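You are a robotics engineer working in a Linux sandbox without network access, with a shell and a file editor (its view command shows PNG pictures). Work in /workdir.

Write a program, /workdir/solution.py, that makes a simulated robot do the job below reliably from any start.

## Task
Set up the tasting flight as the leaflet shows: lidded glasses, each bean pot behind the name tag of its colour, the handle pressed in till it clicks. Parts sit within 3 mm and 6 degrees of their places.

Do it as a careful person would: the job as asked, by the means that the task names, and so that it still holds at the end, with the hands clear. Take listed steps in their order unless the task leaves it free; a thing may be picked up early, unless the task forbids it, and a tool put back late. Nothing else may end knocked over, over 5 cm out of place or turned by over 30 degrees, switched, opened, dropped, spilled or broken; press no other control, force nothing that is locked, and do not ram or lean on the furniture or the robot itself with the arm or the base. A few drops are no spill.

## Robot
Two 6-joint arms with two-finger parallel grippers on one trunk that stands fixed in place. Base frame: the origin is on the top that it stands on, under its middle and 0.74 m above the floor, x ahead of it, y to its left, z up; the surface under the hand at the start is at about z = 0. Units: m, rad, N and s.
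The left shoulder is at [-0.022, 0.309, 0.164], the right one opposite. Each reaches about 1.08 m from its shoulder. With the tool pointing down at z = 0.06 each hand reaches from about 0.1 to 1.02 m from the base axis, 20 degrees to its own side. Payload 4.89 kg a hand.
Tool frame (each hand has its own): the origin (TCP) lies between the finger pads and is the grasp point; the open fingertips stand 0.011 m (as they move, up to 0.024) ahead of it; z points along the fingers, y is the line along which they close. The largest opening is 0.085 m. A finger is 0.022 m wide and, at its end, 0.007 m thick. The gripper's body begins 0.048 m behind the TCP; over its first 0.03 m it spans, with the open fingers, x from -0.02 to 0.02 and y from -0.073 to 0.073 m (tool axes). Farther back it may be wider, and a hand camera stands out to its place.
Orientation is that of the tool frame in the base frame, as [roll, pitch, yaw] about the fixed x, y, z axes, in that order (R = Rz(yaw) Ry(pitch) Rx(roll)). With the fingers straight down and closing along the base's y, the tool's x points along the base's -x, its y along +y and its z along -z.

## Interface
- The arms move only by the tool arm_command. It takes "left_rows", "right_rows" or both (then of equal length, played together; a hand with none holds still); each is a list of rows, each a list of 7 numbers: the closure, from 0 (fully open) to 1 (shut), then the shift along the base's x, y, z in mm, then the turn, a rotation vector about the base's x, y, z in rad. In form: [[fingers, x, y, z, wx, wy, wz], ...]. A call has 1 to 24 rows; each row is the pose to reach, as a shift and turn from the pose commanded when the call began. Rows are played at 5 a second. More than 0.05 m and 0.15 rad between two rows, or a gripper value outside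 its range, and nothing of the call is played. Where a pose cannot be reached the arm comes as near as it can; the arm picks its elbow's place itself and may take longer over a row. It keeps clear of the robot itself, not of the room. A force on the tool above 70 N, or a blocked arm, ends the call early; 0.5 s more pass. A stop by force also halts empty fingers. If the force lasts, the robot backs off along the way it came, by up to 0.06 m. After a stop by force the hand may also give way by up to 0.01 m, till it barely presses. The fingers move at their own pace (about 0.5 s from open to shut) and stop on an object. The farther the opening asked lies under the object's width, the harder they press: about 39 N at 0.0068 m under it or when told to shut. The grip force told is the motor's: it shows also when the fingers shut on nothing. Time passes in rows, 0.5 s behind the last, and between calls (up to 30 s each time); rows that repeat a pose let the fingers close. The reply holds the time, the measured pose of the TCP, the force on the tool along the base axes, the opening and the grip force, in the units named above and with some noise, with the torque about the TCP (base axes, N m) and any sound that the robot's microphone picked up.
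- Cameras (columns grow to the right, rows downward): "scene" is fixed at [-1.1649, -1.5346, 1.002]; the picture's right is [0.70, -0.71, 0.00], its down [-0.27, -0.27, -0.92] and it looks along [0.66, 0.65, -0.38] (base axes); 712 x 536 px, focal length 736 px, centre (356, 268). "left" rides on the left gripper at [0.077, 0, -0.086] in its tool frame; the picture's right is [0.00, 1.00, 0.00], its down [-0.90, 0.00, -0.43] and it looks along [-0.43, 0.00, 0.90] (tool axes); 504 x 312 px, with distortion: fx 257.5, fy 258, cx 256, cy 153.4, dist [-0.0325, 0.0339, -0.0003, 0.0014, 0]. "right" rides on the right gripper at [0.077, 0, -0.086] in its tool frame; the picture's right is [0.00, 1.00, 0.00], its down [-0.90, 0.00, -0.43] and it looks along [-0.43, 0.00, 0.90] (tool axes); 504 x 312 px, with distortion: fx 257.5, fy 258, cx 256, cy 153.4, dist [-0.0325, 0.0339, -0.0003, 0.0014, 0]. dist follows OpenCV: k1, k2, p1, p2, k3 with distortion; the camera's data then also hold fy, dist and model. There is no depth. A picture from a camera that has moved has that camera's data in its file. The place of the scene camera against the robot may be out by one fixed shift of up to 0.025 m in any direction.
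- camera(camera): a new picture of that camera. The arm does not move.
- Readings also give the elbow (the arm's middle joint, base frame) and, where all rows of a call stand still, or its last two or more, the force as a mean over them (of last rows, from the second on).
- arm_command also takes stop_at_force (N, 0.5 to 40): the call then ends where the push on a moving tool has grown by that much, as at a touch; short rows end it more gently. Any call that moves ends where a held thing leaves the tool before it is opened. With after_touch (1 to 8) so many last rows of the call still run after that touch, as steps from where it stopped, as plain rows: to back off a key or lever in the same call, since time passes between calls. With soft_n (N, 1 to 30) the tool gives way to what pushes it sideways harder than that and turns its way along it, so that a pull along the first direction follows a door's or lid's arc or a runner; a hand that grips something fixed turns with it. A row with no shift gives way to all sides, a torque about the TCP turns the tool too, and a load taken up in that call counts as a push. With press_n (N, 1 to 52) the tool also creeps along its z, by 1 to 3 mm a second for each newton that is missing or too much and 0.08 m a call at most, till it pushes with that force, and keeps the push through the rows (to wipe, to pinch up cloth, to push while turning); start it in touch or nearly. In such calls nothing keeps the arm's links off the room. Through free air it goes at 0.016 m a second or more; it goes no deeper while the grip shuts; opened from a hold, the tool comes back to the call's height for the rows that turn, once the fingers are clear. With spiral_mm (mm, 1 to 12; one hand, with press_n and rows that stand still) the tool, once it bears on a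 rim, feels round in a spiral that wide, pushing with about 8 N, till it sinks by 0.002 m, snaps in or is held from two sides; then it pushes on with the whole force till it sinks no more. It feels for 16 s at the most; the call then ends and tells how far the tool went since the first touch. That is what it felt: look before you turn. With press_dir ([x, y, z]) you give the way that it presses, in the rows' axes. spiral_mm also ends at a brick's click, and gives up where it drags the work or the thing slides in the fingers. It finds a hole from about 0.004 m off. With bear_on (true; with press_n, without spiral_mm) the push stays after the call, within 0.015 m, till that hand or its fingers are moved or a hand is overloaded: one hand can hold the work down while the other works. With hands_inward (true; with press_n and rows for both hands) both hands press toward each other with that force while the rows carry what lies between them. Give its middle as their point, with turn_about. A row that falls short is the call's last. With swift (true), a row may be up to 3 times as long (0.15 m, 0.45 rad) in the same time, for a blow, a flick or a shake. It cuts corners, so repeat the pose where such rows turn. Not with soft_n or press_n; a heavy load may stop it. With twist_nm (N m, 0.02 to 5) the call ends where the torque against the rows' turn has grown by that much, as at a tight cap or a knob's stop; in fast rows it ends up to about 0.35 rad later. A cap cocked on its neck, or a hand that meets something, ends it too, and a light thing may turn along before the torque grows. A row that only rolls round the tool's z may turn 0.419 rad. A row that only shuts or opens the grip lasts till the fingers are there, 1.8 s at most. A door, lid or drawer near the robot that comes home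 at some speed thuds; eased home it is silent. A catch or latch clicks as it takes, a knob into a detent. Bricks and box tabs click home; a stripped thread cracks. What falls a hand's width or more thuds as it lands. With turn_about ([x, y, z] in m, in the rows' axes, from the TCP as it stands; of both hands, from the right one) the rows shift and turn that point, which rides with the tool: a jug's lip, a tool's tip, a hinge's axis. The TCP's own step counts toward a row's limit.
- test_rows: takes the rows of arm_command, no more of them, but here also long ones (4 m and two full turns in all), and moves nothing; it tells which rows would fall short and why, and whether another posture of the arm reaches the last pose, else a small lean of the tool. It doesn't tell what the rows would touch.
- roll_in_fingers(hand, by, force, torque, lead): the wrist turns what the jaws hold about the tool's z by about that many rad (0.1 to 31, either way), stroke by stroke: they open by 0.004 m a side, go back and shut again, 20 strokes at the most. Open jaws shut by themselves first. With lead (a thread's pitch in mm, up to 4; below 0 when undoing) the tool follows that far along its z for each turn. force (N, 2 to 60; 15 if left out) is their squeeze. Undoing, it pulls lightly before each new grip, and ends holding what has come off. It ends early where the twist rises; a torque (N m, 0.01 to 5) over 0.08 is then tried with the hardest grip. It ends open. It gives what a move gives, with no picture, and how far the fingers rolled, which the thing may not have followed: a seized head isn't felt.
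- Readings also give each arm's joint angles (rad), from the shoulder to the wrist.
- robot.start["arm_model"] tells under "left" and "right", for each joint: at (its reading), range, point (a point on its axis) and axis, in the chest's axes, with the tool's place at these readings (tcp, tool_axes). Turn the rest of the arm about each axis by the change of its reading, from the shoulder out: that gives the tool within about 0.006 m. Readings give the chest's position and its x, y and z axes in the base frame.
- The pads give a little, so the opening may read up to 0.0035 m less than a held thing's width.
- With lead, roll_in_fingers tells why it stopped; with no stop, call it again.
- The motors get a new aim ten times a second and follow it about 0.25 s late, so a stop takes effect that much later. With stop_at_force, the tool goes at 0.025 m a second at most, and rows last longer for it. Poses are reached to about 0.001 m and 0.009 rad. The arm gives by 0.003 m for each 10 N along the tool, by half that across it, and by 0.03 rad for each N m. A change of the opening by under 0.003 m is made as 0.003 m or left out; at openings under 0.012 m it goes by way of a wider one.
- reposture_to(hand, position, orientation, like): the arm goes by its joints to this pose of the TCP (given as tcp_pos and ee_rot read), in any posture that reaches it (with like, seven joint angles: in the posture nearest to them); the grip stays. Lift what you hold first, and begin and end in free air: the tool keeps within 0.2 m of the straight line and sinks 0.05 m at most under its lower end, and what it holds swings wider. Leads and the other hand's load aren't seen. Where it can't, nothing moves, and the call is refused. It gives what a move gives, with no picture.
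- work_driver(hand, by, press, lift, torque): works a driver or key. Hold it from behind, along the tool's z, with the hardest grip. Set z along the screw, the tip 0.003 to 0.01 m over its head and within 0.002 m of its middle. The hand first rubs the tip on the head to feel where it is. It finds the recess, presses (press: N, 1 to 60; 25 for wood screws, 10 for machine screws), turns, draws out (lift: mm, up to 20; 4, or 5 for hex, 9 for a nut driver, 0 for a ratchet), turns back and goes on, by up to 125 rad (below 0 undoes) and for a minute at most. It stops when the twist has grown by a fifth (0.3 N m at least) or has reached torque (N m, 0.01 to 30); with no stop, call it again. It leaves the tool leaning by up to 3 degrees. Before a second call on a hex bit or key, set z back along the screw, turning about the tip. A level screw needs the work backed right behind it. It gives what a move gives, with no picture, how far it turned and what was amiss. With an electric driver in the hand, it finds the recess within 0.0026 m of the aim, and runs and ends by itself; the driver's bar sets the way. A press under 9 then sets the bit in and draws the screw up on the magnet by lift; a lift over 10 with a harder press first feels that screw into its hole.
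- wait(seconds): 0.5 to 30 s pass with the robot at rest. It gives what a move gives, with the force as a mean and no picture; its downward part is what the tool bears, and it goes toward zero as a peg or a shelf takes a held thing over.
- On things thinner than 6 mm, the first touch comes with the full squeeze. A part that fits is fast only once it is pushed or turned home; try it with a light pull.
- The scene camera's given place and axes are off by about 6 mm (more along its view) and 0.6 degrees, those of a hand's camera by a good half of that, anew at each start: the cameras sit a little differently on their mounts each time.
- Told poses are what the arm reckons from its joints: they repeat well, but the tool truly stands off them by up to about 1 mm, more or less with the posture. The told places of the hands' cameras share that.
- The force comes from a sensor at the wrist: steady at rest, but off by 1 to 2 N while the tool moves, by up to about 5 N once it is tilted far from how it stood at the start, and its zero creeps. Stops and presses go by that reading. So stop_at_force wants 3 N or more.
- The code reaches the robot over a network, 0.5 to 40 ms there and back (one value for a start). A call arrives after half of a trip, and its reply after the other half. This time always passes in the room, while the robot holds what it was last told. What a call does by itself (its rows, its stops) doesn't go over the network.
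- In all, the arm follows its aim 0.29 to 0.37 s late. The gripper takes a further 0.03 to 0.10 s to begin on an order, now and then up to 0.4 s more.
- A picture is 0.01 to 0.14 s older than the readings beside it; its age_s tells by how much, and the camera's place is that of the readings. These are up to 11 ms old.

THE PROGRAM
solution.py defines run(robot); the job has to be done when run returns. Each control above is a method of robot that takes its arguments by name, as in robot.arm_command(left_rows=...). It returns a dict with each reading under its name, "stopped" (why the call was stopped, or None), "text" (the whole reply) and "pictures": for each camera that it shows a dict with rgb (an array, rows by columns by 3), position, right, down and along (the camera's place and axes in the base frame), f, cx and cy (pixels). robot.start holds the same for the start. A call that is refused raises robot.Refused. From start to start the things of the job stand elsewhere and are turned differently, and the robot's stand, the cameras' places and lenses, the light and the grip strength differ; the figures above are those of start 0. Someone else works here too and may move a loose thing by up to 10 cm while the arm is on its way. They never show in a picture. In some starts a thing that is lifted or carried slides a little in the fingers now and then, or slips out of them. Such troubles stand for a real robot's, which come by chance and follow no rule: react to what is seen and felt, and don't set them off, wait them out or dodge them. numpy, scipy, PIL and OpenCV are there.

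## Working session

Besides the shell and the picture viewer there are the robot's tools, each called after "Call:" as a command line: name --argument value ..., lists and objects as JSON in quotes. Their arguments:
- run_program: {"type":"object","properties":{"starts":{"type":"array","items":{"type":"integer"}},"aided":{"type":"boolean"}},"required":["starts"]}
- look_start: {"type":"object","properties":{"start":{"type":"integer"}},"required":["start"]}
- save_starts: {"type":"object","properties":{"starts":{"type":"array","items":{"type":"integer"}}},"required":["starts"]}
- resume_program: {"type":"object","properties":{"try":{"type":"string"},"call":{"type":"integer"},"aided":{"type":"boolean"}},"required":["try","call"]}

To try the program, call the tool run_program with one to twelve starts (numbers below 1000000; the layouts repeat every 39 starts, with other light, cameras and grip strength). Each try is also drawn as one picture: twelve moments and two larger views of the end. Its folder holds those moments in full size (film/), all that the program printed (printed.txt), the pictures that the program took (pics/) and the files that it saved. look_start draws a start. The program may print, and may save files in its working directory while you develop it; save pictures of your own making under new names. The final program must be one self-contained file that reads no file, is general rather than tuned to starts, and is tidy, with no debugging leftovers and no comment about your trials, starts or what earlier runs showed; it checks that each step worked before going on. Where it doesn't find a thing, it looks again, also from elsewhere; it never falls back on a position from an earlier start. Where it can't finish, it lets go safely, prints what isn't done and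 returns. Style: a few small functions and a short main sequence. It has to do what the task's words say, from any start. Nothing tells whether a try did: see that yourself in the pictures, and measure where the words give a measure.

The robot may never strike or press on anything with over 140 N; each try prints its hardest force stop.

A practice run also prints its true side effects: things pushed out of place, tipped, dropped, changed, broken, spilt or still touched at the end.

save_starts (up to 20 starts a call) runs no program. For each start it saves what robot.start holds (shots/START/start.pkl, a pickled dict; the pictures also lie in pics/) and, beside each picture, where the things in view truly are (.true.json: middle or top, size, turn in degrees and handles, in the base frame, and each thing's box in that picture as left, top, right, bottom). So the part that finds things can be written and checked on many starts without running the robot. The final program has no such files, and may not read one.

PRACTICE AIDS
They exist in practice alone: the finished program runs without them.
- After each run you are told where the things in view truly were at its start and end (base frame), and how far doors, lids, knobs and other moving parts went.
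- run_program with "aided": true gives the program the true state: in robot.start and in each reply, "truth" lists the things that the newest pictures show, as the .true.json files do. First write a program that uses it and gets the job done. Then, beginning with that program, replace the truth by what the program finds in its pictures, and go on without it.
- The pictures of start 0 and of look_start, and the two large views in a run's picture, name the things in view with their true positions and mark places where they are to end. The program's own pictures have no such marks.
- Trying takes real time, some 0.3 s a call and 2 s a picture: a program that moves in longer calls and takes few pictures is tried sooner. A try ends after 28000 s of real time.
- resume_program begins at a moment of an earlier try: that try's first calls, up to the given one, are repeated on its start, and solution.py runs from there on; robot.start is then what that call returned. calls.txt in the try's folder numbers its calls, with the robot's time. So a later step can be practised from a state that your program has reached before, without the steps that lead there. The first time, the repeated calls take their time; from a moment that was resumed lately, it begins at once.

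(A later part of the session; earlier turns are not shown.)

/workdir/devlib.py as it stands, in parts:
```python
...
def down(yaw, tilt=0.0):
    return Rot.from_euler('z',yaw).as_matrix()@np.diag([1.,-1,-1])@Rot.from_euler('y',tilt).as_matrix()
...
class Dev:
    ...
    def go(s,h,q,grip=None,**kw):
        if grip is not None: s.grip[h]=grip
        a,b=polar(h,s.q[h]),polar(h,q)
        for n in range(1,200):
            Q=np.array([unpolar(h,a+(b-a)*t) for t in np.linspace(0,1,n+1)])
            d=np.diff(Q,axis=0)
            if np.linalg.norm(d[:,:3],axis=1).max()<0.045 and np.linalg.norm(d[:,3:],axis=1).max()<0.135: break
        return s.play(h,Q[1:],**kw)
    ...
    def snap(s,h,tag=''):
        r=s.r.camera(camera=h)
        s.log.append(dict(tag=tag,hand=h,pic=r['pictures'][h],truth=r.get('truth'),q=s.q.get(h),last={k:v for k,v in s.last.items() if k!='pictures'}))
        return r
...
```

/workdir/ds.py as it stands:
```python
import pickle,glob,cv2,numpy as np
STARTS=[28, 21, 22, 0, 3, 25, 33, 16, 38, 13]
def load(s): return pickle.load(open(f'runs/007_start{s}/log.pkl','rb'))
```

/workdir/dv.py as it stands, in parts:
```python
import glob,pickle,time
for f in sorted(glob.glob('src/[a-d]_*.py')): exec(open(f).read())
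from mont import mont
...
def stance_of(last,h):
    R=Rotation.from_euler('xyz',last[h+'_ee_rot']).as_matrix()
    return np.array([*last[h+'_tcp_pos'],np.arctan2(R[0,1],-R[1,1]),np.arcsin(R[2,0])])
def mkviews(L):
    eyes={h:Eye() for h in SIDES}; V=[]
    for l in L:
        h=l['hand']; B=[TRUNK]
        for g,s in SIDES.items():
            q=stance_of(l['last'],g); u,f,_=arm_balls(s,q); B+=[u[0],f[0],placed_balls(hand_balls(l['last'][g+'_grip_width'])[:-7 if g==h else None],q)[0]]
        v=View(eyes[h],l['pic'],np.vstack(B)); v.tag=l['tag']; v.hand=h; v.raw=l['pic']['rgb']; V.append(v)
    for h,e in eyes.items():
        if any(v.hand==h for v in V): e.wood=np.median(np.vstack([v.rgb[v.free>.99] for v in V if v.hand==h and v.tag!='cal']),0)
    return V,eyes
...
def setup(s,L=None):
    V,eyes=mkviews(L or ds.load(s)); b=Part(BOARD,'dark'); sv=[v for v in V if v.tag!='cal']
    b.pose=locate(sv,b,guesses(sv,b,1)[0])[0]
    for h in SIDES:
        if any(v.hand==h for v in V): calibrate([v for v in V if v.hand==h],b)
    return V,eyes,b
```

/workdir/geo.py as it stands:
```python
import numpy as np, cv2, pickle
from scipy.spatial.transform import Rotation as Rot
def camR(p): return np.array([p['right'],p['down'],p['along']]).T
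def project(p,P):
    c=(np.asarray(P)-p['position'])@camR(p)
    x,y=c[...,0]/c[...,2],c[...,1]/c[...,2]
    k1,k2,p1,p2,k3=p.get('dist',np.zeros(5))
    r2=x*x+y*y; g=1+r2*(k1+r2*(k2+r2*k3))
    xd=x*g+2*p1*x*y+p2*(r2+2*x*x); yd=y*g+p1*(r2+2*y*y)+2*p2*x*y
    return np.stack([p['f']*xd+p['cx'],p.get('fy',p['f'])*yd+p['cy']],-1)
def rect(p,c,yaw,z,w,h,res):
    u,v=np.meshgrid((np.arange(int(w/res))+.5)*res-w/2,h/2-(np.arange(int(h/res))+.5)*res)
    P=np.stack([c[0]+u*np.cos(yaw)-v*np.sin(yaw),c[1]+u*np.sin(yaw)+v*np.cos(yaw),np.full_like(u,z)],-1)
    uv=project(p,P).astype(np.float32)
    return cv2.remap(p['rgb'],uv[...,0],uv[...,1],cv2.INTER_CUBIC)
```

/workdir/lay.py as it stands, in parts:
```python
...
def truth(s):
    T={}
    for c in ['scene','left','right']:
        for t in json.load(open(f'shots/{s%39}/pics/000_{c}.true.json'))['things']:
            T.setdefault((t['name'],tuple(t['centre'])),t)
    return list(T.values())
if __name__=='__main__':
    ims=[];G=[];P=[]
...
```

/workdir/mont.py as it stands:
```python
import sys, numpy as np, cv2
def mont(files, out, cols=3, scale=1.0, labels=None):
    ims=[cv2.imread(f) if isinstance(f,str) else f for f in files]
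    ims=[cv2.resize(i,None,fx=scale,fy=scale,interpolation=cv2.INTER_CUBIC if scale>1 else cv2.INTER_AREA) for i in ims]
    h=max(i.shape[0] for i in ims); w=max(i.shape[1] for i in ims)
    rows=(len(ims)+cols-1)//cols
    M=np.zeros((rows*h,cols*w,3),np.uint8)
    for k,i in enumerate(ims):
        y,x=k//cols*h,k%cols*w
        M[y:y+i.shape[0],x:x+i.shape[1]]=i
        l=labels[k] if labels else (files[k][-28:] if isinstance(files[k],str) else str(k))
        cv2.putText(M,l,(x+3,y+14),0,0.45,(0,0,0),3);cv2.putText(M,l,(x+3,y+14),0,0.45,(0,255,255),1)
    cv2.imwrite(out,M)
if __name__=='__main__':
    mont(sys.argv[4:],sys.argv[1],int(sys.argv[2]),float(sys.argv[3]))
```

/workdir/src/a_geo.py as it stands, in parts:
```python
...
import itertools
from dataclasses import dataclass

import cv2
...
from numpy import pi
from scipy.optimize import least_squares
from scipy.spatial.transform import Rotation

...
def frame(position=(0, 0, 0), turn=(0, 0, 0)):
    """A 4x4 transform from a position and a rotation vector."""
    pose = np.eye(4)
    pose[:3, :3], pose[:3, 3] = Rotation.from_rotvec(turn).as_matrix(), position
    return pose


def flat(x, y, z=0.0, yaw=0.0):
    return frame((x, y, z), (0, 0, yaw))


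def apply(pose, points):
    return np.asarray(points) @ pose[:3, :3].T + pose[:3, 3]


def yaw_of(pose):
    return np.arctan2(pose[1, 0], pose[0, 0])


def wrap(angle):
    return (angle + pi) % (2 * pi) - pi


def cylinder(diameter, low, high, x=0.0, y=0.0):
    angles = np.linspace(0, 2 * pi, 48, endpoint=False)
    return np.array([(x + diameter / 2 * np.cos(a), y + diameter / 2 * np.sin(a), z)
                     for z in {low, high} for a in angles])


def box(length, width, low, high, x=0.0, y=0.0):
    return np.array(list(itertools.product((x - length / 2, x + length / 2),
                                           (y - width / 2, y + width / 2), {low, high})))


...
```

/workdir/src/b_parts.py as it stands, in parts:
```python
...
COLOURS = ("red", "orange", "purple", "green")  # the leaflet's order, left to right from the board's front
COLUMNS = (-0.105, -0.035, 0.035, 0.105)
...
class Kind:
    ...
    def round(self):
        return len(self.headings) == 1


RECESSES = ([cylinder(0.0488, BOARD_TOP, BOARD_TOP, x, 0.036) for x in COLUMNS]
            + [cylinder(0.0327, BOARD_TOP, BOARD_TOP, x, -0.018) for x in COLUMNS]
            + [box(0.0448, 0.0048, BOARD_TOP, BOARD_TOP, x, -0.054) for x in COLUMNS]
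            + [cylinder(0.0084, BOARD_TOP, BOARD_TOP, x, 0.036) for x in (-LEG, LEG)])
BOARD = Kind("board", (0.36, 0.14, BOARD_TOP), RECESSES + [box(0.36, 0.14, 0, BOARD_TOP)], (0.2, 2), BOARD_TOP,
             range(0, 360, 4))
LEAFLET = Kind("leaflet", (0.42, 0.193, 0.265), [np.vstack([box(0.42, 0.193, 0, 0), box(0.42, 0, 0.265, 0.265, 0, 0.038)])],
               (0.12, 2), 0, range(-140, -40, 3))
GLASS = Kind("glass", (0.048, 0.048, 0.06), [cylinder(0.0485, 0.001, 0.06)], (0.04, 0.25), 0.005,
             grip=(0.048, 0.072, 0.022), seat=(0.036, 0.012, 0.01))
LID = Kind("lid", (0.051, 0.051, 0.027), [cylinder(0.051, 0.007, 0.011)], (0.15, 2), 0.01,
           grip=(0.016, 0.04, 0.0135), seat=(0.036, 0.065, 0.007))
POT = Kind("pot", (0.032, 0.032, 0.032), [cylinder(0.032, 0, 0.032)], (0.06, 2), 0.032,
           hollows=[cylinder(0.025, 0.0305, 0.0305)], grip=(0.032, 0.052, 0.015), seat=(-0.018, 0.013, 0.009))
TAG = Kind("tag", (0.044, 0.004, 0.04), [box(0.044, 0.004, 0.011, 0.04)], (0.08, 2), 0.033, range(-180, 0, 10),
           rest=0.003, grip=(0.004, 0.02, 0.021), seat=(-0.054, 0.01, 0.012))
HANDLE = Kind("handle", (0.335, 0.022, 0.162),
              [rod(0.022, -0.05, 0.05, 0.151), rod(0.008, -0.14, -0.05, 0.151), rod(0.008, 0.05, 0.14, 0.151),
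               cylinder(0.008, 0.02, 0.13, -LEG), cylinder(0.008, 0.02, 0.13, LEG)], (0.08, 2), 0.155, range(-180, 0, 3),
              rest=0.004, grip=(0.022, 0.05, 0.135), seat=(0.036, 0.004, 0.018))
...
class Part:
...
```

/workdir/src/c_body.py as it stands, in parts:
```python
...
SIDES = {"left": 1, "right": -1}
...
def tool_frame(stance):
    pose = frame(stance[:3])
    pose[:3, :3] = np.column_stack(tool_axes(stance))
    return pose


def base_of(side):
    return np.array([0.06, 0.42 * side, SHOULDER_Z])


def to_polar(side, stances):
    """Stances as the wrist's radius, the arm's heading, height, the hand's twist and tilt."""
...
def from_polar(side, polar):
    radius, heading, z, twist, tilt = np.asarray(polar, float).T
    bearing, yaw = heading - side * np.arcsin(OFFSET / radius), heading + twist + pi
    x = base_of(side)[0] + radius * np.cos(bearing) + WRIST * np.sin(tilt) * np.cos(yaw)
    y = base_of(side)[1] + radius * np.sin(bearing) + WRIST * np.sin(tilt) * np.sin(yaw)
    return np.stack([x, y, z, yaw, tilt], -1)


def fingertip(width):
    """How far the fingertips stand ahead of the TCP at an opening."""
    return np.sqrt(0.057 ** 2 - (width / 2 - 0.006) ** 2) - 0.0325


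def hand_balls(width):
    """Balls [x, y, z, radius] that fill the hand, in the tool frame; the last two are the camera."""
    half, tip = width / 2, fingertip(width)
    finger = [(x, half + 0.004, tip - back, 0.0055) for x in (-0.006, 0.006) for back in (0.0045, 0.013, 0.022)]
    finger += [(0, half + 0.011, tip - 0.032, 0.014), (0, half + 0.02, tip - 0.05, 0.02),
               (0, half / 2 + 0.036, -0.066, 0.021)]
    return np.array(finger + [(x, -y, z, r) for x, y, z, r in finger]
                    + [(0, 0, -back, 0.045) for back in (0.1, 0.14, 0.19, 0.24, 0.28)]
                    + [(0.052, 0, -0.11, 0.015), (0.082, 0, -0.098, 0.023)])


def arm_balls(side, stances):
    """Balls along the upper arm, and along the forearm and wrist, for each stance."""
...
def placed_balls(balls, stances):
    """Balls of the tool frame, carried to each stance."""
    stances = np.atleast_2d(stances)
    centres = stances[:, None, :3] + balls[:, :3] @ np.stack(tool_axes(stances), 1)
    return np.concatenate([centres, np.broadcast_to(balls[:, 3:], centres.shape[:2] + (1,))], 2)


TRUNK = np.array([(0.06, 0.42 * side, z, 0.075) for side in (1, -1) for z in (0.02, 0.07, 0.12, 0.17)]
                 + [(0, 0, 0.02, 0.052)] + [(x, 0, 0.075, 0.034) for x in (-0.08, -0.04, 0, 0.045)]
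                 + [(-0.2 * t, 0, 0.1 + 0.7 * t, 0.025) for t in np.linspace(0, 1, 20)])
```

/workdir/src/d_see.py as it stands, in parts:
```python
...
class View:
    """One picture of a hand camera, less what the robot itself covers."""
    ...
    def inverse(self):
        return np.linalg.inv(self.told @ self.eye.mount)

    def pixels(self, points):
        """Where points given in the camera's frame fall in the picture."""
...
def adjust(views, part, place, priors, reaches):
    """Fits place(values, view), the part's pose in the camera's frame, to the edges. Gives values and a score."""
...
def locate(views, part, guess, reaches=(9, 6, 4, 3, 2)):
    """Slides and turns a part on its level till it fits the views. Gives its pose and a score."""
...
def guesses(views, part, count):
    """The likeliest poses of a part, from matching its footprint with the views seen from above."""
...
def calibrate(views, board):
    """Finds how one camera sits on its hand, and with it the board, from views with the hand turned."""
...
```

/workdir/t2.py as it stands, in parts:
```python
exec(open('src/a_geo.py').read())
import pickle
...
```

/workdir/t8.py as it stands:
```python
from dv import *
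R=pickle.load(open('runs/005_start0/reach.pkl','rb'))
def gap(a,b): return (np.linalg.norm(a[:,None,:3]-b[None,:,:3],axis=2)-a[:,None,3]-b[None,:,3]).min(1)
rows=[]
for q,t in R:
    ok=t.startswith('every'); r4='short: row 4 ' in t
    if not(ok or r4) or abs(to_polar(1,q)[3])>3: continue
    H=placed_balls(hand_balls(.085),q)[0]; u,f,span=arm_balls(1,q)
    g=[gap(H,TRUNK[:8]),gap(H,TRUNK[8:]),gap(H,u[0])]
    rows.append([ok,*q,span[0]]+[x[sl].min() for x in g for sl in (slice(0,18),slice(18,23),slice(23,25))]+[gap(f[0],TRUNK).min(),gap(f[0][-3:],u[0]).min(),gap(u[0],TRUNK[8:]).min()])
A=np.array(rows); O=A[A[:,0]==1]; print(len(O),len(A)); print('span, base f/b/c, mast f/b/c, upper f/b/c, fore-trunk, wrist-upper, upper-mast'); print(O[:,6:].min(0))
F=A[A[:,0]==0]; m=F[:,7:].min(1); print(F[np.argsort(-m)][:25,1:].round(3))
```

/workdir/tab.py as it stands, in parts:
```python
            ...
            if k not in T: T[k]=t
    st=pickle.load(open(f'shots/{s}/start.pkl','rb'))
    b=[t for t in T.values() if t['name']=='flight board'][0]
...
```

```bash
cd /workdir; python3 - <<'E'
p='src/a_geo.py'; s=open(p).read()
s=s.replace("from dataclasses import dataclass\n","from dataclasses import dataclass, replace\nfrom functools import cached_property\n").replace("from scipy.optimize import least_squares\n","from numpy.linalg import inv, norm\nfrom scipy.spatial import ConvexHull\n")
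s=s.replace('''def yaw_of(pose):''','''def raised(pose, height):
    return flat(0, 0, height) @ pose


def turn_between(first, second):
    """The rotation vector, in the base's axes, that turns the first pose into the second."""
    return Rotation.from_matrix(second[:3, :3] @ first[:3, :3].T).as_rotvec()


def yaw_of(pose):''')
open(p,'w').write(s)
p='src/b_parts.py'; s=open(p).read()
s=s.replace('''        return len(self.headings) == 1
''','''        return len(self.headings) == 1

    @cached_property
    def solid(self):
        """The corners of a convex body that holds the thing."""
        length, width, height = self.size
        if self.name == "leaflet":
            return self.pieces[0]
        return cylinder(length, 0, height)[::3] if self.round else box(length, width, 0, height)

    @cached_property
    def faces(self):
        return np.unique(ConvexHull(self.solid).equations.round(5), axis=0)
''')
open(p,'w').write(s)
p='src/c_body.py'; s=open(p).read()
s=s.replace("(0, half + 0.011, tip - 0.032, 0.014), (0, half + 0.02, tip - 0.05, 0.02)","(0, half + 0.007, tip - 0.032, 0.012), (0, half + 0.016, tip - 0.052, 0.019)")
s=s.replace('''def base_of(side)''','''def stance_of(pose):
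    return np.array([*pose[:3, 3], np.arctan2(pose[0, 1], -pose[1, 1]), np.arctan2(pose[2, 0], -pose[2, 2])])


def base_of(side)''')
open(p,'w').write(s)
E
cat > src/e_move.py <<'E'


# ---------------------------------------------------------------- moving

FULL_OPENING, NARROW = 0.085, 0.02
SELF_GAP, PASSING_GAP, WORKING_GAP = 0.024, 0.025, 0.002


class Trouble(Exception):
    """A step did not go as planned."""


class Cell:
    """The robot, its latest readings and what is known of the things on the table."""

    def __init__(self, robot):
        self.robot, self.readings = robot, robot.start
        self.hands = [Hand(self, name) for name in SIDES]
        self.board, self.leaflet, self.handle = Part(BOARD, "dark"), Part(LEAFLET, "white"), Part(HANDLE, "brass")
        self.jobs = ([(Part(GLASS, "clear"), x) for x in COLUMNS] + [(Part(LID, "white"), x) for x in COLUMNS]
                     + [(Part(kind, colour), x) for kind in (POT, TAG) for colour, x in zip(COLOURS, COLUMNS)]
                     + [(self.handle, 0.0)])
        self.parts = [self.board, self.leaflet] + [part for part, _ in self.jobs]

    def seat(self, kind, column):
        return self.board.pose @ flat(column, *kind.seat[:2])


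class Hand:
    def __init__(self, cell, name):
        self.cell, self.name, self.side = cell, name, SIDES[name]
        self.mount, self.wood = np.eye(4), None  # the camera's true place against its told one; the table's colour
        self.opening = FULL_OPENING  # as asked
        self.load, self.grip = None, None  # the part that is held, and its pose in the tool frame

    @property
    def other(self):
        return self.cell.hands[self.side > 0]

    @property
    def width(self):
        return min(self.cell.readings[f"{self.name}_grip_width"], FULL_OPENING)

    @property
    def pose(self):
        turn = Rotation.from_euler("xyz", self.cell.readings[f"{self.name}_ee_rot"]).as_rotvec()
        return frame(self.cell.readings[f"{self.name}_tcp_pos"], turn)

    @property
    def stance(self):
        return stance_of(self.pose)

    @property
    def parked(self):
        return self.side * to_polar(self.side, self.stance)[1] > PARKING[1] - 0.1

    def play(self, poses, **options):
        """Goes through the poses. Gives the reason if the robot stops early."""
        for first in range(0, len(poses), 22):
            start = self.pose
            rows = [[1 - self.opening / FULL_OPENING, *1000 * (pose - start)[:3, 3], *turn_between(start, pose)]
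                    for pose in poses[first:first + 22]]
            self.cell.readings = self.cell.robot.arm_command(**{f"{self.name}_rows": np.array(rows).tolist()}, **options)
            if self.cell.readings["stopped"]:
                return self.cell.readings["stopped"]
        return None

    def follow(self, poses, **options):
        """Goes through the poses and insists on reaching the last one."""
        stopped = self.play(poses + poses[-1:], **options)
        if stopped or norm((self.pose - poses[-1])[:3, 3]) > 0.005:
            raise Trouble(f"the {self.name} hand did not arrive ({stopped or 'it fell short'})")

    def line(self, goal, step=0.03):
        start = self.pose
        shift, turn = (goal - start)[:3, 3], turn_between(start, goal)
        count = int(max(norm(shift) / step, norm(turn) / 0.1)) + 1
        return [frame(start[:3, 3] + share * shift, share * turn) @ frame(-start[:3, 3]) @ start
                for share in np.arange(1, count + 1) / count]

    def settle(self, goal):
        """Goes to a pose nearby and works off what the joints' friction leaves over."""
        for _ in range(5):
            self.follow(self.line(goal))
            if norm((goal - self.pose)[:3, 3]) < 0.0003 and norm(turn_between(self.pose, goal)) < 0.003:
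                break

    def set_fingers(self, opening):
        self.opening = opening
        self.play([self.pose] * 4)

    def balls(self, stances=None):
        """The balls of the hand with its load, of the upper arm and of the forearm."""
        stances = self.stance if stances is None else stances
        return (placed_balls(hand_balls(self.width), stances), *arm_balls(self.side, stances)[:2])

    def look(self):
        picture = self.cell.robot.camera(camera=self.name)["pictures"][self.name]
        fingers, *arm = (group[0] for group in self.balls())
        return View(self, picture, np.vstack([TRUNK, fingers[:-7], *arm, *(group[0] for group in self.other.balls())]))


PARKING = np.array([0.4, 2.1, 0.33, 0, 0])  # the left arm's, as to_polar gives it


def parking(side):
    return from_polar(side, PARKING * (1, side, 1, 1, 1))


def ball_gap(first, second):
    """The least gap between two sets of balls, for each stance."""
    offsets = first[..., :, None, :3] - second[..., None, :, :3]
    return (norm(offsets, axis=-1) - first[..., :, None, 3] - second[..., None, :, 3]).min((-1, -2))


def gaps(hand, stances, width, part=None, carried=False, other_at=None):
    """For each stance: the margin to the robot's own limits, and the gap to the table and each thing but the part."""
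    own = hand_balls(width)
    if carried:
        own = np.vstack([own, np.pad(apply(hand.grip, part.kind.solid), ((0, 0), (0, 1)))])
    tool, (upper, fore, span) = placed_balls(own, stances), arm_balls(hand.side, stances)
    other = np.vstack([group[0] for group in hand.other.balls(other_at)])
    polar = to_polar(hand.side, stances)
    margin = np.min([ball_gap(tool, np.vstack([TRUNK, other])) - SELF_GAP, ball_gap(tool, upper) - SELF_GAP,
                     ball_gap(np.hstack([upper[:, 3:], fore]), np.vstack([TRUNK[8:], other])) - SELF_GAP,
                     span - 0.162, 0.79 - span, polar[:, 0] - 0.18, 0.1 * (2.95 - np.abs(polar[:, 3]))], 0)
    balls = np.hstack([tool, fore[:, -3:]])
    room = [(balls[..., 2] - balls[..., 3]).min(1)]
    for thing in hand.cell.parts:
        if thing.pose is not None and thing is not part:
            faces = thing.kind.faces @ inv(thing.pose)
            room.append(((balls[..., :3] @ faces[:, :3].T + faces[:, 3]).max(2) - balls[..., 3]).min(1))
    return margin, np.column_stack(room)


def sweep(side, corners, pace):
    """Stances from corner to corner, the arm swinging about its base; pace is a share of the longest step."""
    stances = []
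    for first, second in zip(corners, corners[1:]):
        fine = from_polar(side, np.linspace(first, second, 60))
        steps = np.diff(fine, axis=0)
        effort = np.append(0, np.cumsum(np.maximum(norm(steps[:, :3], axis=1) / 0.045, norm(steps[:, 3:], axis=1) / 0.13)))
        marks = np.linspace(0, effort[-1], int(effort[-1] / pace) + 2)
        stances += list(np.column_stack([np.interp(marks, effort, column) for column in fine.T])) * int(effort[-1] > 0.01)
    return np.array(stances or [from_polar(side, corners[-1])])


def travel(hand, goal, radii=(None, 0.3, 0.42), lowest=0.0):
    """Takes the hand to a stance: up, across at the lowest height that is clear, and down."""
    start, end = to_polar(hand.side, hand.stance), to_polar(hand.side, goal)
    for height, radius in itertools.product(np.arange(max(start[2], end[2], lowest), 0.5, 0.02), radii):
        corners = np.array([start, start, end, end])
        corners[:, 2], corners[1:3, 0] = height, corners[1:3, 0] if radius is None else radius
        stances = sweep(hand.side, corners, 0.5)
        margin, room = gaps(hand, stances, max(hand.width, hand.opening or 0), hand.load, hand.load is not None)
        if margin.min() > min(margin[0], 0) - 0.003 and room.min() > PASSING_GAP:
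            return hand.follow([tool_frame(stance) for stance in sweep(hand.side, [start, *corners, end], 1)])
    raise Trouble(f"no clear way for the {hand.name} hand")


def park(hand):
    """Draws the arm in and swings it back, out of the other's way."""
    if not hand.parked:
        travel(hand, parking(hand.side), (0.3, 0.27, 0.33), 0.3)
E
cat > src/f_job.py <<'E'


# ---------------------------------------------------------------- finding the things

SURE = 0.55
LOOKOUTS = ((0.31, 0.43, 0.3, pi, 0.4), (0.46, 0.33, 0.32, pi, 0), (0.45, 0.08, 0.32, pi, 0.3), (0.28, 0.12, 0.3, pi, 0.5))


def take_over(hand):
    """Clears the table's air for this hand and swings it in on a short arm."""
    park(hand.other)
    if hand.parked:
        travel(hand, from_polar(hand.side, (0.3, 0, 0.32, 0, 0)), (0.3, 0.27, 0.33))


def tour(hand, lookouts):
    take_over(hand)
    hand.opening, views = NARROW, []
    for stance in lookouts:
        travel(hand, np.array(stance) * (1, hand.side, 1, hand.side, 1))
        views.append(hand.look())
    return views


def search(cell, views, part, count=14):
    """Looks for a part in the views, where no like part is known to be. Tells whether it was found."""
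    taken = [other.pose for other in cell.parts if other.kind is part.kind and other is not part and other.pose is not None]
    reaches = (20, 14, 9, 6, 4, 3) if part.kind is LEAFLET else (9, 6, 4, 3, 2)
    fits = [locate(views, part, guess, reaches) for guess in guesses(views, part, count)]
    fits = [fit for fit in fits if fit[1] > SURE and all(norm((fit[0] - pose)[:2, 3]) > 0.025 for pose in taken)]
    if fits:
        part.pose = max(fits, key=lambda fit: fit[1])[0]
    return bool(fits)


def circle_board(hand):
    """Views of the board from one place, with the hand turned between them."""
    spot = to_polar(hand.side, [*hand.cell.board.pose[:2, 3], 0.22, pi, 0])
    spot[0] = max(spot[0], 0.33)
    views = []
    for twist in (-2, 0, 2):
        spot[3] = twist
        travel(hand, from_polar(hand.side, spot))
        views.append(hand.look())
    return views


def survey(cell):
    """Looks over the table with both hands, learns their cameras and finds every thing."""
    views = []
    for hand in cell.hands:
        hand.follow(hand.line(raised(hand.pose, max(0, 0.32 - hand.stance[2]))))
    for hand in cell.hands[::-1]:
        own = tour(hand, LOOKOUTS)
        hand.wood = np.median(np.vstack([view.rgb[view.free > 0.99] for view in own]), 0)
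        cell.board.pose = locate(own, cell.board, guesses(own, cell.board, 1)[0])[0]
        own += circle_board(hand)
        if calibrate(own, cell.board) < 0.7:
            raise Trouble("the board was not seen clearly")
        views += own
    for part in cell.parts[1:]:
        if not search(cell, views, part):
            print("not found", part)


# ---------------------------------------------------------------- picking and placing

LIFT, TILTS = 0.08, (0, 0.15, -0.15, 0.3, -0.3, 0.45, -0.45, 0.6, -0.6)


def grips(kind):
    """The poses in the tool frame at which a thing can be held."""
    width, _, tips = kind.grip
    for tilt, yaw in itertools.product(TILTS, (0, pi) if kind is TAG else (0,)):
        pinch = tool_frame([0, 0, tips + 0.008 * np.cos(tilt) + 0.011 * abs(np.sin(tilt)), yaw, tilt])
        yield inv(pinch @ frame((0, 0, 0.008 - fingertip(width))))


def best_stance(hand, part, pose, grip, width):
    """The roomiest way to stand with a part at this pose and to rise from there. Gives its cost and the tool's pose."""
    turns = np.arange(0, 2 * pi, pi / 12 if part.kind.round else 2 * pi if part.kind is TAG else pi)
    tools = [pose @ flat(0, 0, 0, turn) @ inv(grip) for turn in turns]
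    stances = np.array([stance_of(raised(tool, height)) for tool in tools for height in (0, 0.025, 0.05, 0.075, 0.1)])
    margin, room = gaps(hand, stances, width, part, other_at=parking(-hand.side))
    margin, room = margin.reshape(len(tools), -1).min(1), room.reshape(len(tools), 5, -1).min(1)
    twist = to_polar(hand.side, stances[::5])[:, 3]
    cost = (np.exp(-room / 0.006).sum(1) + 0.3 * np.exp(-margin / 0.01) + np.abs(stances[::5, 4])
            + 0.04 * np.abs(twist) + 0.02 * np.abs(twist - to_polar(hand.side, hand.stance)[3]))
    cost[(margin < 0) | (room.min(1) < WORKING_GAP)] = np.inf
    return cost.min(), tools[cost.argmin()]


def plan_grasp(cell, part, column):
    """The hand and the tool's pose for taking a part so that it can also be put on its seat."""
    width, opening, _ = part.kind.grip
    plans = []
    for hand in cell.hands:
        for grip in grips(part.kind):
            extra = 0.25 * hand.parked + abs(stance_of(inv(grip))[4])
            if plans and 2 * extra > min(plan[0] for plan in plans):
                continue
            cost, tool = best_stance(hand, part, part.pose, grip, opening)
            if cost < np.inf:
                cost += best_stance(hand, part, cell.seat(part.kind, column), grip, width + 0.012)[0] + 0.25 * hand.parked
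                plans.append((cost, hand, tool, grip))
    cost, hand, tool, grip = min(plans or [(np.inf,) * 4], key=lambda plan: plan[0])
    if cost == np.inf:
        raise Trouble(f"no room to take the {part}")
    return hand, tool, grip


def pick(cell, part, column):
    """Takes a part and lifts it. Gives the hand that holds it."""
    width, opening, _ = part.kind.grip
    for _ in range(4):
        hand, tool, grip = plan_grasp(cell, part, column)
        take_over(hand)
        hand.opening = opening
        travel(hand, stance_of(raised(tool, LIFT)))
        before, view = part.pose, hand.look()
        part.pose, score = locate([view], part, part.pose)
        note("hover", part, score, (part.pose - before)[:2, 3] * 1000, wrap(yaw_of(part.pose) - yaw_of(before)), stance_of(tool))
        if score < SURE and not search(cell, [view], part):
            raise Trouble(f"the {part} is not where it was")
        if norm((part.pose - before)[:2, 3]) < 0.004:
            break
    tool = (flat(*(part.pose - before)[:2, 3]) if part.kind.round else part.pose @ inv(before)) @ tool
    hand.follow(hand.line(raised(tool, 0.003), 0.01), stop_at_force=8)
    hand.settle(tool)
    hand.set_fingers(0)
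    note("shut", hand.width, (hand.pose - tool)[:3, 3] * 1000, turn_between(tool, hand.pose))
    if abs(hand.width - width) > 0.003:
        raise Trouble(f"the fingers missed the {part}")
    hand.load, hand.grip = part, grip @ frame((0, 0, (tool - hand.pose)[2, 3]))
    hand.follow(hand.line(raised(hand.pose, LIFT), 0.02))
    return hand


def see_board(cell, view):
    """Takes the board's pose from a view, and with it that of the parts that sit on it."""
    filled = [cell.seat(part.kind, part.column) for part in cell.parts if part.column is not None]
    free = [piece for piece in BOARD.pieces[:-1] if all(norm((apply(cell.board.pose, piece.mean(0)) - pose[:3, 3])[:2]) > 0.01 for pose in filled)]
    pose, score = locate([view], Part(replace(BOARD, pieces=free + BOARD.pieces[-1:]), "dark"), cell.board.pose, (6, 4, 3, 2))
    note("board", score, (pose - cell.board.pose)[:2, 3] * 1000, wrap(yaw_of(pose) - yaw_of(cell.board.pose)))
    if score > 0.4:
        cell.board.pose = pose
    for part in cell.parts:
        if part.column is not None:
            part.pose = cell.seat(part.kind, part.column)


def see_load(hand, view):
    """Takes from a view how the part lies between the fingers."""
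    tool = view.inverse() @ hand.pose

    def slid(values):
        return frame((values[0], values[3], values[1]), (0, values[2], 0)) @ hand.grip

    for priors in ((0.01, 0.01, 0.2, 0.01), (0.002, 0.0001, 0.001, 0.002)):
        values, score = adjust([view], hand.load, lambda values, view: tool @ slid(values), priors, (9, 6, 4, 3, 2))
        note("load", score, values * 1000)
    if score > 0.4:
        hand.grip = slid(values)


def place(hand, column):
    """Carries the held part over its seat, sets it in and lets go."""
    cell, part = hand.cell, hand.load
    width, opening, _ = part.kind.grip
    _, floor, depth = part.kind.seat
    cost, tool = best_stance(hand, part, cell.seat(part.kind, column), hand.grip, width + 0.012)
    turn = flat(0, 0, 0, yaw_of(inv(cell.seat(part.kind, column)) @ tool @ hand.grip))

    def over_seat(height):
        return raised(cell.seat(part.kind, column) @ turn @ inv(hand.grip), height)

    travel(hand, stance_of(over_seat(max(0.11 - floor, 0.05))))
    see_board(cell, hand.look())
    hand.follow(hand.line(over_seat(depth + 0.006), 0.02))
    view = hand.look()
    see_board(cell, view)
    see_load(hand, view)
    hand.settle(over_seat(depth + 0.003))
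    note("settled", (hand.pose - over_seat(depth + 0.003))[:3, 3] * 1000, turn_between(over_seat(0), hand.pose), stance_of(tool))
    stopped = hand.play(hand.line(over_seat(-0.002), 0.0015), stop_at_force=5)
    note("down", stopped, (hand.pose - over_seat(0))[:3, 3] * 1000, cell.readings[f"{hand.name}_ft_force"])
    if (hand.pose - over_seat(0))[2, 3] > 0.002:
        stopped = hand.play([hand.pose] * 3, press_n=40 if part.kind is HANDLE else 8, spiral_mm=3, press_dir=[0, 0, -1])
        note("spiral", stopped, (hand.pose - over_seat(0))[:3, 3] * 1000, cell.readings[f"{hand.name}_ft_force"])
    if part.kind is HANDLE:
        note(cell.readings["text"])
    hand.set_fingers(width + 0.012)
    hand.load, part.column, part.pose = None, column, cell.seat(part.kind, column)
    hand.follow(hand.line(raised(hand.pose, LIFT), 0.02))
    view = hand.look()
    see_board(cell, view)
    pose, score = locate([view], part, part.pose, (6, 4, 3, 2))
    note("check", score, (pose - part.pose)[:2, 3] * 1000)


def run(robot):
    cell = Cell(robot)
    survey(cell)
    for part, column in cell.jobs:
        if part.pose is None:
            continue
        try:
            place(pick(cell, part, column), column)
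        except Trouble as trouble:
            print("TROUBLE", part, trouble)
            if any(hand.load for hand in cell.hands):
                for hand in cell.hands:
                    hand.look()
                return
E
cat > src/z_dev.py <<'E'


import pickle, time, traceback
_LOG, _CELL = [], []
def note(*a):
    np.set_printoptions(suppress=True, precision=4, linewidth=200)
    t = _CELL[0].readings.get('time', 0) if _CELL else 0
    print(f"[{t:.0f} p{len(_LOG)}]", *[f"{x:.4g}" if isinstance(x, float) else x for x in a], flush=True)
class _Spy:
    def __init__(s, r): s.r = r; s.start = r.start; s.Refused = r.Refused
    def __getattr__(s, k): return getattr(s.r, k)
    def camera(s, camera):
        r = s.r.camera(camera=camera); c = _CELL[0]; h = [h for h in c.hands if h.name == camera][0]
        _LOG.append(dict(hand=camera, tag='', pic=r['pictures'][camera], truth=r.get('truth'), last={k: v for k, v in c.readings.items() if k != 'pictures'},
                         mount=h.mount, wood=h.wood, load=c.parts.index(h.load) if h.load else None, grip=h.grip,
                         poses=[p.pose for p in c.parts], columns=[p.column for p in c.parts]))
        return r
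_init = Cell.__init__
def _i(s, robot): _init(s, robot); _CELL[:] = [s]
Cell.__init__ = _i
_run = run
def run(robot):
    t0 = time.time()
    try: _run(_Spy(robot))
    except Exception: print(traceback.format_exc())
    pickle.dump(dict(log=_LOG, eyes={h.name: (h.mount, h.wood) for h in _CELL[0].hands}), open('log.pkl', 'wb'))
    print('real', round(time.time() - t0), 'cpu', round(time.process_time()), 'sim', _CELL[0].readings.get('time'))
E
cat > fake.py <<'E'
"""Kinematic stand-in: checks that plans and routes exist for every layout (no pictures)."""
import glob,pickle,time,sys
for f in sorted(glob.glob('src/[a-y]_*.py')): exec(open(f).read())
from lay import truth
np.set_printoptions(suppress=True,precision=3,linewidth=200)
def note(*a): pass
class Fake:
    Refused=ValueError
    def __init__(s,st): s.start={k:v for k,v in st.items() if k!='pictures'}; s.now=dict(s.start); s.t=0; s.paths=[]
    def arm_command(s,left_rows=None,right_rows=None,**kw):
        h='left' if left_rows else 'right'; rows=np.array(left_rows or right_rows); assert len(rows)<=24
        R=Rotation.from_rotvec(np.vstack([[0,0,0],rows[:,4:]])); 
        assert (R[1:]*R[:-1].inv()).magnitude().max()<.15 and norm(np.diff(np.vstack([[0,0,0],rows[:,1:4]]),axis=0),axis=1).max()<50
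        n=dict(s.now); n[h+'_tcp_pos']=np.array(n[h+'_tcp_pos'])+rows[-1,1:4]/1000; n[h+'_ee_rot']=(R[-1]*Rotation.from_euler('xyz',n[h+'_ee_rot'])).as_euler('xyz')
        n[h+'_grip_width']=max(s.held,0.085*(1-rows[-1,0])); n['stopped']=None; s.now=n; s.t+=len(rows)*.2+.5; return n
    held=0
def world(s):
    cell=Cell(Fake(pickle.load(open(f'shots/{s}/start.pkl','rb')))); T=truth(s); used=set()
    for p in cell.parts:
        key={'pot':p.tint+' bean','tag':p.tint+' name'}.get(p.kind.name,p.kind.name)
        for i,t in enumerate(T):
            if key in t['name'] and i not in used:
                used.add(i); p.pose=flat(*t['centre'][:2],p.kind.rest,0 if p.kind.round else np.radians(t['yaw'])); break
    return cell
if __name__=='__main__':
  for s in map(int,sys.argv[1:]) if sys.argv[1:] else range(39):
    cell=world(s); t0=time.time(); out=[]
    try:
        for h in cell.hands: h.follow(h.line(raised(h.pose,max(0,.32-h.stance[2]))))
        Hand.look=lambda s:None
        for h in cell.hands[::-1]: tour(h,LOOKOUTS); circle_board(h)
    except Trouble as e: out.append('SURVEY '+str(e))
    for part,col in cell.jobs:
        if part.pose is None: out.append('-'); continue
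        try:
            w,o,_=part.kind.grip; hand,tool,grip=plan_grasp(cell,part,col); take_over(hand); hand.opening=o; travel(hand,stance_of(raised(tool,LIFT)))
            cell.robot.held=w; hand.set_fingers(0); hand.load,hand.grip=part,grip
            c,t2=best_stance(hand,part,cell.seat(part.kind,col),grip,w+.012); travel(hand,stance_of(raised(t2,max(.11-part.kind.seat[1],.05))))
            g=[gaps(hand,stance_of(t)[None],x,part)[1].min()*1000 for t,x in((tool,o),(t2,w+.012))]
            out.append(f"{hand.name[0]}{stance_of(tool)[4]:+.2f}".replace('+0.00','').replace('-0.00','')+(f'({g[0]:.0f},{g[1]:.0f})' if min(g)<5 else ''))
        except Trouble as e: out.append(f'!!{e}')
        cell.robot.held=0
        for h in cell.hands: h.load=None
        part.column,part.pose=col,cell.seat(part.kind,col)
    print(s,' '.join(out),round(time.time()-t0,1),round(cell.robot.t))
E
sed -i 's/src\/\[a-d\]_/src\/[a-y]_/' dv.py; python3 fake.py
```

```text
0 l !!no clear way for the right hand !!no clear way for the right hand r r r-0.15 r l l l-0.15 l-0.15 l l(14,4) l(23,4) l(23,4) - - 4.4 216
1 l+0.30 l+0.30 l l l l l l l l-0.15 l-0.15 l l(14,4) l(23,4) l(23,4) - - 3.6 208
2 !!no clear way for the right hand l+0.60 l l+0.15 l l l l l l+0.15 l+0.15 l l(14,4) l(23,4) l(23,4) - - 3.6 232
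3 l !!no clear way for the right hand r r r r r r r r r r+0.30 r-0.30(15,3) r-0.15(24,3) r(23,4) - - 3.8 221
4 !!no clear way for the right hand !!no clear way for the right hand !!no clear way for the right hand l l l l l l l-0.15 l-0.15 l l(14,4) l(23,4) l(23,4) - - 3.8 208
5 !!no clear way for the right hand l+0.30 l l l l l l l l-0.15 l-0.15 l l(14,4) l(22,4) l(23,4) - - 3.4 215
6 r r-0.30 r r-0.15 r r r l l l-0.15 l-0.15 - l(14,4) l(23,4) l(14,4) l - 3.4 225
7 r r r r r r-0.15 r r r !!no clear way for the left hand l-0.15 l r(14,4) r(23,4) r(23,4) - - 4.0 230
8 l l+0.15 l l l l l l l l+0.15 l+0.15 l l(14,4) l(22,4) l(23,4) - - 3.2 213
9 l+0.15 l+0.15 l l l l l l l l+0.15 l+0.15 l l(14,4) l(23,4) l(23,4) - - 3.0 221
10 r r-0.15 r r r r-0.15 r l l l-0.15 l-0.15 l l(14,4) l(23,4) l(23,4) - - 3.3 228
11 l !!no clear way for the right hand r r-0.15 r r r - r r+0.15 r r+0.30 r(14,4) r(23,4) r(14,4) r(23,4) - 3.2 214
12 l !!no clear way for the right hand r !!no clear way for the right hand r r-0.30 r r r - r-0.15 - r(14,4) r r(14,4) r r 4.0 233
13 l !!no clear way for the right hand - - r r r r r !!no clear way for the left hand r+0.15 r+0.45 r(14,4) r(23,4) r(14,4) r(23,4) r 3.9 260
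14 r r r r-0.30 r r r l l - l-0.15 - l(14,4) l l(14,4) l l 3.2 254
15 l !!no clear way for the right hand r r r r r r r r-0.15 r-0.15 r r(14,4) r(23,4) r(23,4) - - 3.5 204
16 l+0.15 !!no room to take the glass l l l l l l l l-0.15 l-0.15 l l(14,4) l(23,4) l(23,4) - - 3.4 201
17 l !!no clear way for the right hand r r r r r r r r+0.15 r+0.15 - r(14,4) r(23,4) r(14,4) r - 3.5 227
18 l+0.15 l+0.45 l l l l l l l l l-0.15 l r(14,4) r(22,4) r(23,4) - - 3.4 225
19 !!no clear way for the right hand r l+0.30 - l l l l l l+0.15 l+0.15 l l(14,4) l(23,4) l(14,4) l(23,4) - 3.3 244
20 l+0.15 l l l l l l l l l-0.15 l-0.15 l+0.15 l(14,4) l(23,4) l(23,4) - - 3.3 212
21 l !!no clear way for the right hand r r-0.15 r l l l l l-0.15 l-0.15 l l(14,4) l(23,4) l(23,4) - - 3.6 218
22 l !!no clear way for the right hand !!no clear way for the right hand l l l l l l l l+0.15 - l(14,4) !!no room to take the orange tag !!no room to take the purple tag l - 3.7 198
23 l-0.45 l !!no clear way for the right hand - !!no clear way for the right hand l l l l l-0.15 l-0.15 l l(14,4) l(22,4) l(14,4) l(23,4) - 3.9 216
24 !!no clear way for the right hand !!no clear way for the right hand r r r r r l l - l-0.15 l-0.30 l(14,4) l l(14,4) l(23,4) - 3.5 211
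25 l-0.30 l-0.30 l+0.15 l l l l l l l+0.15 l+0.15 l l(14,4) l(23,4) l(23,4) - - 3.7 207
26 l r r r-0.30 r r-0.15 r !!no clear way for the right hand r - r - r(14,4) r r(14,4) r r 3.9 229
27 r r-0.15 l - l l l l - l-0.15 - l l l(22,4) l l(23,4) l 2.7 244
28 l !!no clear way for the right hand r r r r r r r r-0.15 r-0.15 r r(14,4) r(23,4) r(23,4) - - 3.8 210
29 l+0.15 l l - l l l l l l-0.15 l-0.15 l l(14,4) l(23,4) l(14,4) l(23,4) - 2.9 195
30 !!no clear way for the right hand l+0.30 l l l-0.15 l l l l+0.15 !!no room to take the orange pot l+0.15 l l(14,4) l(23,4) l(23,4) - - 3.8 201
31 !!no clear way for the right hand r l - l l l l l l-0.15 l-0.15 - l(14,4) l(23,4) l(14,4) l l 3.2 237
32 r r-0.30 r r-0.30 r+0.15 l l l l - l+0.15 - l(14,4) l l(14,4) l l 3.7 283
33 l l l l l l l l l r+0.30 r+0.15 !!no room to take the green pot r(14,4) r(22,4) r(23,4) - - 3.4 216
34 l r r r r r r r r - r r-0.45 r(14,4) r r(14,4) r(23,4) - 3.4 213
35 l-0.30 l+0.30 l+0.15 l+0.15 l l l l l l+0.15 l+0.15 l l(14,4) l(23,4) l(23,4) - - 3.6 217
36 l l-0.30 l l l l l l l l-0.15 l-0.15 l l(14,4) l(23,4) l(23,4) - - 3.0 207
37 l !!no clear way for the right hand r r r r r r r - r+0.15 !!no clear way for the left hand r(14,4) r r(14,4) r(23,4) - 3.4 238
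38 l l l l l l l l l l l r r(14,4) r(23,4) r(23,4) - - 3.1 216
```

```bash
cd /workdir; cat >> t8.py <<'E'
print('ok near mast'); print(O[np.argsort(O[:,10:13].min(1))][:14,1:13].round(3))
N=F[np.hypot(F[:,1],F[:,2])<.16]; print('fail near mast'); print(N[np.argsort(-N[:,10:13].min(1))][:14,1:13].round(3))
print('ok near base'); print(O[np.argsort(O[:,7:10].min(1))][:8,1:].round(3))
print('fail near base'); N=F[(F[:,6]>.16)&(F[:,13:16].min(1)>.02)&(F[:,10:13].min(1)>.03)]; print(N[np.argsort(-N[:,7:10].min(1))][:8,1:].round(3))
E
python3 t8.py | tail -48; cat > t9.py <<'E'
from fake import *
def why(hand,st,w):
    tool=placed_balls(hand_balls(w),st); u,f,span=arm_balls(hand.side,st); o=np.vstack([g[0] for g in hand.other.balls(parking(-hand.side))]); p=to_polar(hand.side,st)
    return np.column_stack([ball_gap(tool,TRUNK[:8]),ball_gap(tool,TRUNK[8:]),ball_gap(tool,o),ball_gap(tool,u),ball_gap(np.hstack([u[:,3:],f]),TRUNK[8:]),ball_gap(np.hstack([u[:,3:],f]),o),span,p[:,0],p[:,3]])
for s,k in [(0,1),(2,0),(4,0),(7,9)]:
    cell=world(s); part,col=cell.jobs[k]
    for h in cell.hands: h.follow(h.line(raised(h.pose,max(0,.32-h.stance[2]))))
    Hand.look=lambda s:None
    for h in cell.hands[::-1]: tour(h,LOOKOUTS)
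    if s==7: take_over(cell.hands[1])
    hand,tool,grip=plan_grasp(cell,part,col); take_over(hand); g=stance_of(raised(tool,LIFT)); print(s,hand.name,g)
    st=np.array([[*g[:2],z,*g[3:]] for z in (g[2],.2,.25,.32)]); print(why(hand,st,.07))
E
python3 t9.py
```

```text
 [ 0.126  0.239  0.06   1.717  0.     0.143  0.094  0.073  0.016  0.18   0.187  0.265  0.013  0.028  0.027  0.008  0.022  0.192]
 [ 0.227  0.544  0.04  -0.834 -0.5    0.141  0.06   0.098  0.149  0.454  0.472  0.469  0.099  0.104  0.135  0.007  0.02   0.22 ]
 [ 0.235  0.482  0.14  -2.67   0.     0.22   0.094  0.079  0.027  0.44   0.465  0.431  0.013  0.04   0.023  0.007  0.092  0.029]
 [ 0.069  0.043  0.06  -2.566  0.5    0.235  0.216  0.223  0.283  0.007  0.04   0.028  0.157  0.186  0.216  0.1    0.104  0.228]
 [ 0.123  0.238  0.14   2.618  0.     0.222  0.067  0.085  0.059  0.167  0.215  0.244  0.058  0.048  0.005  0.086  0.093  0.193]
 [ 0.229  0.493  0.06   1.043  0.     0.141  0.061  0.065  0.138  0.467  0.454  0.537  0.042  0.017  0.098  0.005  0.019  0.067]]
ok near mast
[[ 0.108 -0.031  0.04   0.919  0.5    0.449  0.243  0.187  0.296 -0.042  0.014  0.061]
 [ 0.1   -0.006  0.06   1.387  0.     0.336  0.319  0.296  0.252 -0.037  0.023  0.074]
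 [ 0.108  0.001  0.04  -1.493 -0.3    0.402  0.302  0.248  0.221 -0.036  0.014  0.071]
 [ 0.11  -0.007  0.04  -1.974  0.     0.33   0.308  0.296  0.24  -0.033  0.013  0.052]
 [ 0.115 -0.038  0.06   0.925  0.5    0.463  0.236  0.187  0.29  -0.023  0.035  0.084]
 [ 0.081 -0.106  0.06   1.747 -0.5    0.307  0.218  0.242  0.311  0.042  0.018 -0.02 ]
 [ 0.115 -0.017  0.04   1.913  0.     0.34   0.288  0.287  0.263 -0.013  0.018  0.04 ]
 [ 0.084 -0.046  0.04  -2.844  0.5    0.349  0.235  0.274  0.269 -0.01   0.026  0.045]
 [ 0.051 -0.065  0.14   1.104 -0.5    0.308  0.248  0.282  0.284 -0.008  0.038  0.076]
 [ 0.105  0.032  0.04  -2.453 -0.3    0.335  0.257  0.288  0.287  0.015 -0.007 -0.004]
 [ 0.1   -0.009  0.04  -2.354  0.3    0.284  0.28   0.281  0.278 -0.006  0.019  0.039]
 [ 0.163 -0.017  0.04  -2.947 -0.3    0.347  0.261  0.279  0.285  0.044  0.031 -0.004]
 [ 0.133 -0.062  0.04  -2.171  0.5    0.298  0.262  0.29   0.245 -0.     0.05   0.086]
 [ 0.065 -0.055  0.14  -2.195  0.     0.417  0.241  0.252  0.211  0.001  0.045  0.084]]
fail near mast
[[ 0.074 -0.13   0.04   2.826 -0.3    0.424  0.145  0.18   0.233  0.025  0.047  0.046]
 [ 0.114  0.101  0.06  -2.78  -0.3    0.252  0.176  0.211  0.26   0.039  0.049  0.02 ]
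 [ 0.045  0.087  0.14   1.687  0.5    0.413  0.24   0.265  0.225  0.01   0.023  0.08 ]
 [ 0.069  0.043  0.06  -2.566  0.5    0.235  0.216  0.223  0.283  0.007  0.04   0.028]
 [ 0.081  0.062  0.06  -2.153  0.     0.27   0.232  0.239  0.311  0.039  0.032  0.003]
 [ 0.073 -0.1    0.04   0.312  0.5    0.46   0.161  0.184  0.228 -0.002  0.048  0.082]
 [ 0.076  0.039  0.14  -2.812  0.     0.337  0.232  0.268  0.318  0.031  0.048 -0.006]
 [ 0.063  0.05   0.04  -1.49  -0.3    0.352  0.281  0.28   0.266 -0.019 -0.012  0.014]
 [ 0.063  0.073  0.06   2.814  0.3    0.295  0.204  0.238  0.236 -0.023  0.033  0.049]
 [ 0.047  0.082  0.04   2.867  0.3    0.271  0.191  0.227  0.232 -0.03   0.021  0.05 ]
 [ 0.077 -0.034  0.04  -2.036  0.     0.354  0.271  0.267  0.216 -0.031  0.001  0.061]
 [ 0.059  0.055  0.06   2.815  0.3    0.311  0.221  0.255  0.254 -0.037  0.023  0.03 ]
 [ 0.096 -0.019  0.04  -1.705  0.     0.34   0.309  0.283  0.224 -0.039  0.005  0.063]
 [ 0.088 -0.026  0.06   0.957  0.3    0.415  0.255  0.236  0.311 -0.041  0.019  0.069]]
ok near base
[[ 0.074  0.288  0.06   1.049  0.5    0.171  0.024  0.055  0.016  0.19   0.113  0.254  0.028  0.055  0.073  0.036  0.048  0.269]
 [ 0.212  0.485  0.06  -2.605  0.3    0.182  0.078  0.075  0.019  0.435  0.463  0.43   0.042  0.049  0.02   0.047  0.059  0.136]
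 [ 0.155  0.281  0.14   0.909  0.5    0.218  0.03   0.077  0.09   0.232  0.16   0.294  0.055  0.089  0.142  0.083  0.09   0.231]
 [ 0.111  0.271  0.04   1.962  0.5    0.199  0.073  0.085  0.035  0.167  0.165  0.237  0.066  0.074  0.042  0.065  0.074  0.213]
 [ 0.174  0.23   0.06   2.189  0.     0.158  0.129  0.102  0.042  0.161  0.198  0.256  0.067  0.066  0.029  0.023  0.036  0.188]
 [ 0.242  0.49   0.14   1.968  0.3    0.207  0.044  0.089  0.12   0.437  0.453  0.522  0.06   0.083  0.149  0.072  0.082  0.025]
 [ 0.113  0.271  0.06  -1.916 -0.5    0.188  0.046  0.079  0.153  0.197  0.119  0.108  0.052  0.08   0.134  0.053  0.064  0.246]
 [ 0.198  0.333  0.14  -2.964  0.3    0.25   0.049  0.077  0.06   0.291  0.338  0.327  0.027  0.043  0.023  0.111  0.117  0.132]]
fail near base
[[ 0.207  0.313  0.06   0.542 -0.3    0.175  0.044  0.075  0.137  0.285  0.308  0.382  0.041  0.023  0.105  0.039  0.052  0.123]
 [ 0.192  0.388  0.14   1.36   0.5    0.184 -0.013  0.036  0.069  0.343  0.279  0.4    0.036  0.049  0.118  0.048  0.06   0.182]]
0 right [ 0.118  0.209  0.124 -1.833  0.   ]
[[0.102 0.134 0.105 0.364 0.119 0.193 0.555 0.632 0.044]
 [0.115 0.149 0.048 0.375 0.137 0.146 0.587 0.632 0.044]
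 [0.127 0.16  0.023 0.369 0.148 0.123 0.613 0.632 0.044]
 [0.159 0.175 0.016 0.354 0.165 0.109 0.653 0.632 0.044]]
2 right [ 0.168  0.284  0.124 -1.571  0.   ]
[[ 0.052  0.221  0.044  0.37   0.113  0.142  0.633  0.712  0.341]
 [ 0.067  0.248  0.01   0.38   0.126  0.083  0.661  0.712  0.341]
 [ 0.082  0.258 -0.027  0.37   0.131  0.052  0.683  0.712  0.341]
 [ 0.121  0.273 -0.039  0.348  0.132  0.03   0.72   0.712  0.341]]
4 right [ 0.137  0.255  0.124 -1.833  0.   ]
[[ 0.059  0.18   0.082  0.368  0.127  0.16   0.601  0.679  0.05 ]
 [ 0.074  0.194  0.017  0.378  0.145  0.106  0.631  0.679  0.05 ]
 [ 0.088  0.204 -0.017  0.37   0.152  0.079  0.654  0.679  0.05 ]
 [ 0.127  0.217 -0.028  0.348  0.156  0.061  0.692  0.679  0.05 ]]
7 left [ 0.202 -0.33   0.12   1.571 -0.15 ]
[[ 0.039  0.253  0.035  0.36   0.108  0.131  0.642  0.727 -0.382]
 [ 0.053  0.291  0.019  0.371  0.12   0.091  0.669  0.727 -0.382]
 [ 0.068  0.301 -0.002  0.378  0.125  0.057  0.69   0.727 -0.382]
 [ 0.111  0.315 -0.015  0.369  0.127  0.027  0.725  0.727 -0.382]]
```

```bash
cd /workdir; cat > t10.py <<'E'
from dv import *
from geo import project
ims=[]
for s in range(39):
    p=pickle.load(open(f'shots/{s}/start.pkl','rb'))['pictures']['scene']; im=p['rgb'][...,::-1].copy()
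    for y in (1,-1):
        a,b=project(p,[[-.12,y*1.0,.33],[-.12,y*1.0,-.74]]).astype(int); cv2.circle(im,tuple(a),8,(0,0,255),-1); cv2.line(im,tuple(a),tuple(b),(0,0,255),2)
    ims.append(im)
mont(ims,'v/a.png',7,.38)
ims=[]
for s in ds.STARTS:
    V,e,b=setup(s)
    for v in V:
        u=v.pixels(apply(v.inverse(),[0,0,.08]))
        if 40<u[0]<464 and 30<u[1]<290 and (not 80<u[0]<430 or 190<u[0]<320 or u[1]<160):
            im=cv2.resize(v.raw[...,::-1],None,fx=2,fy=2,interpolation=cv2.INTER_CUBIC); im=(255*(im/255)**.6).astype(np.uint8)
            for B in TRUNK[8:16]:
                c=apply(v.inverse(),B[:3]); cv2.circle(im,tuple((v.pixels(c)*2).astype(int)),int(2*257*B[3]/c[2]),(0,255,0),1)
            x=int(np.clip(u[0]*2-180,0,1008-360)); y=int(np.clip(u[1]*2-180,0,624-360)); ims.append(im[y:y+360,x:x+360])
mont(ims[:10],'v/b.png',5,1)
E
python3 t10.py
```

```text
(no output)
```

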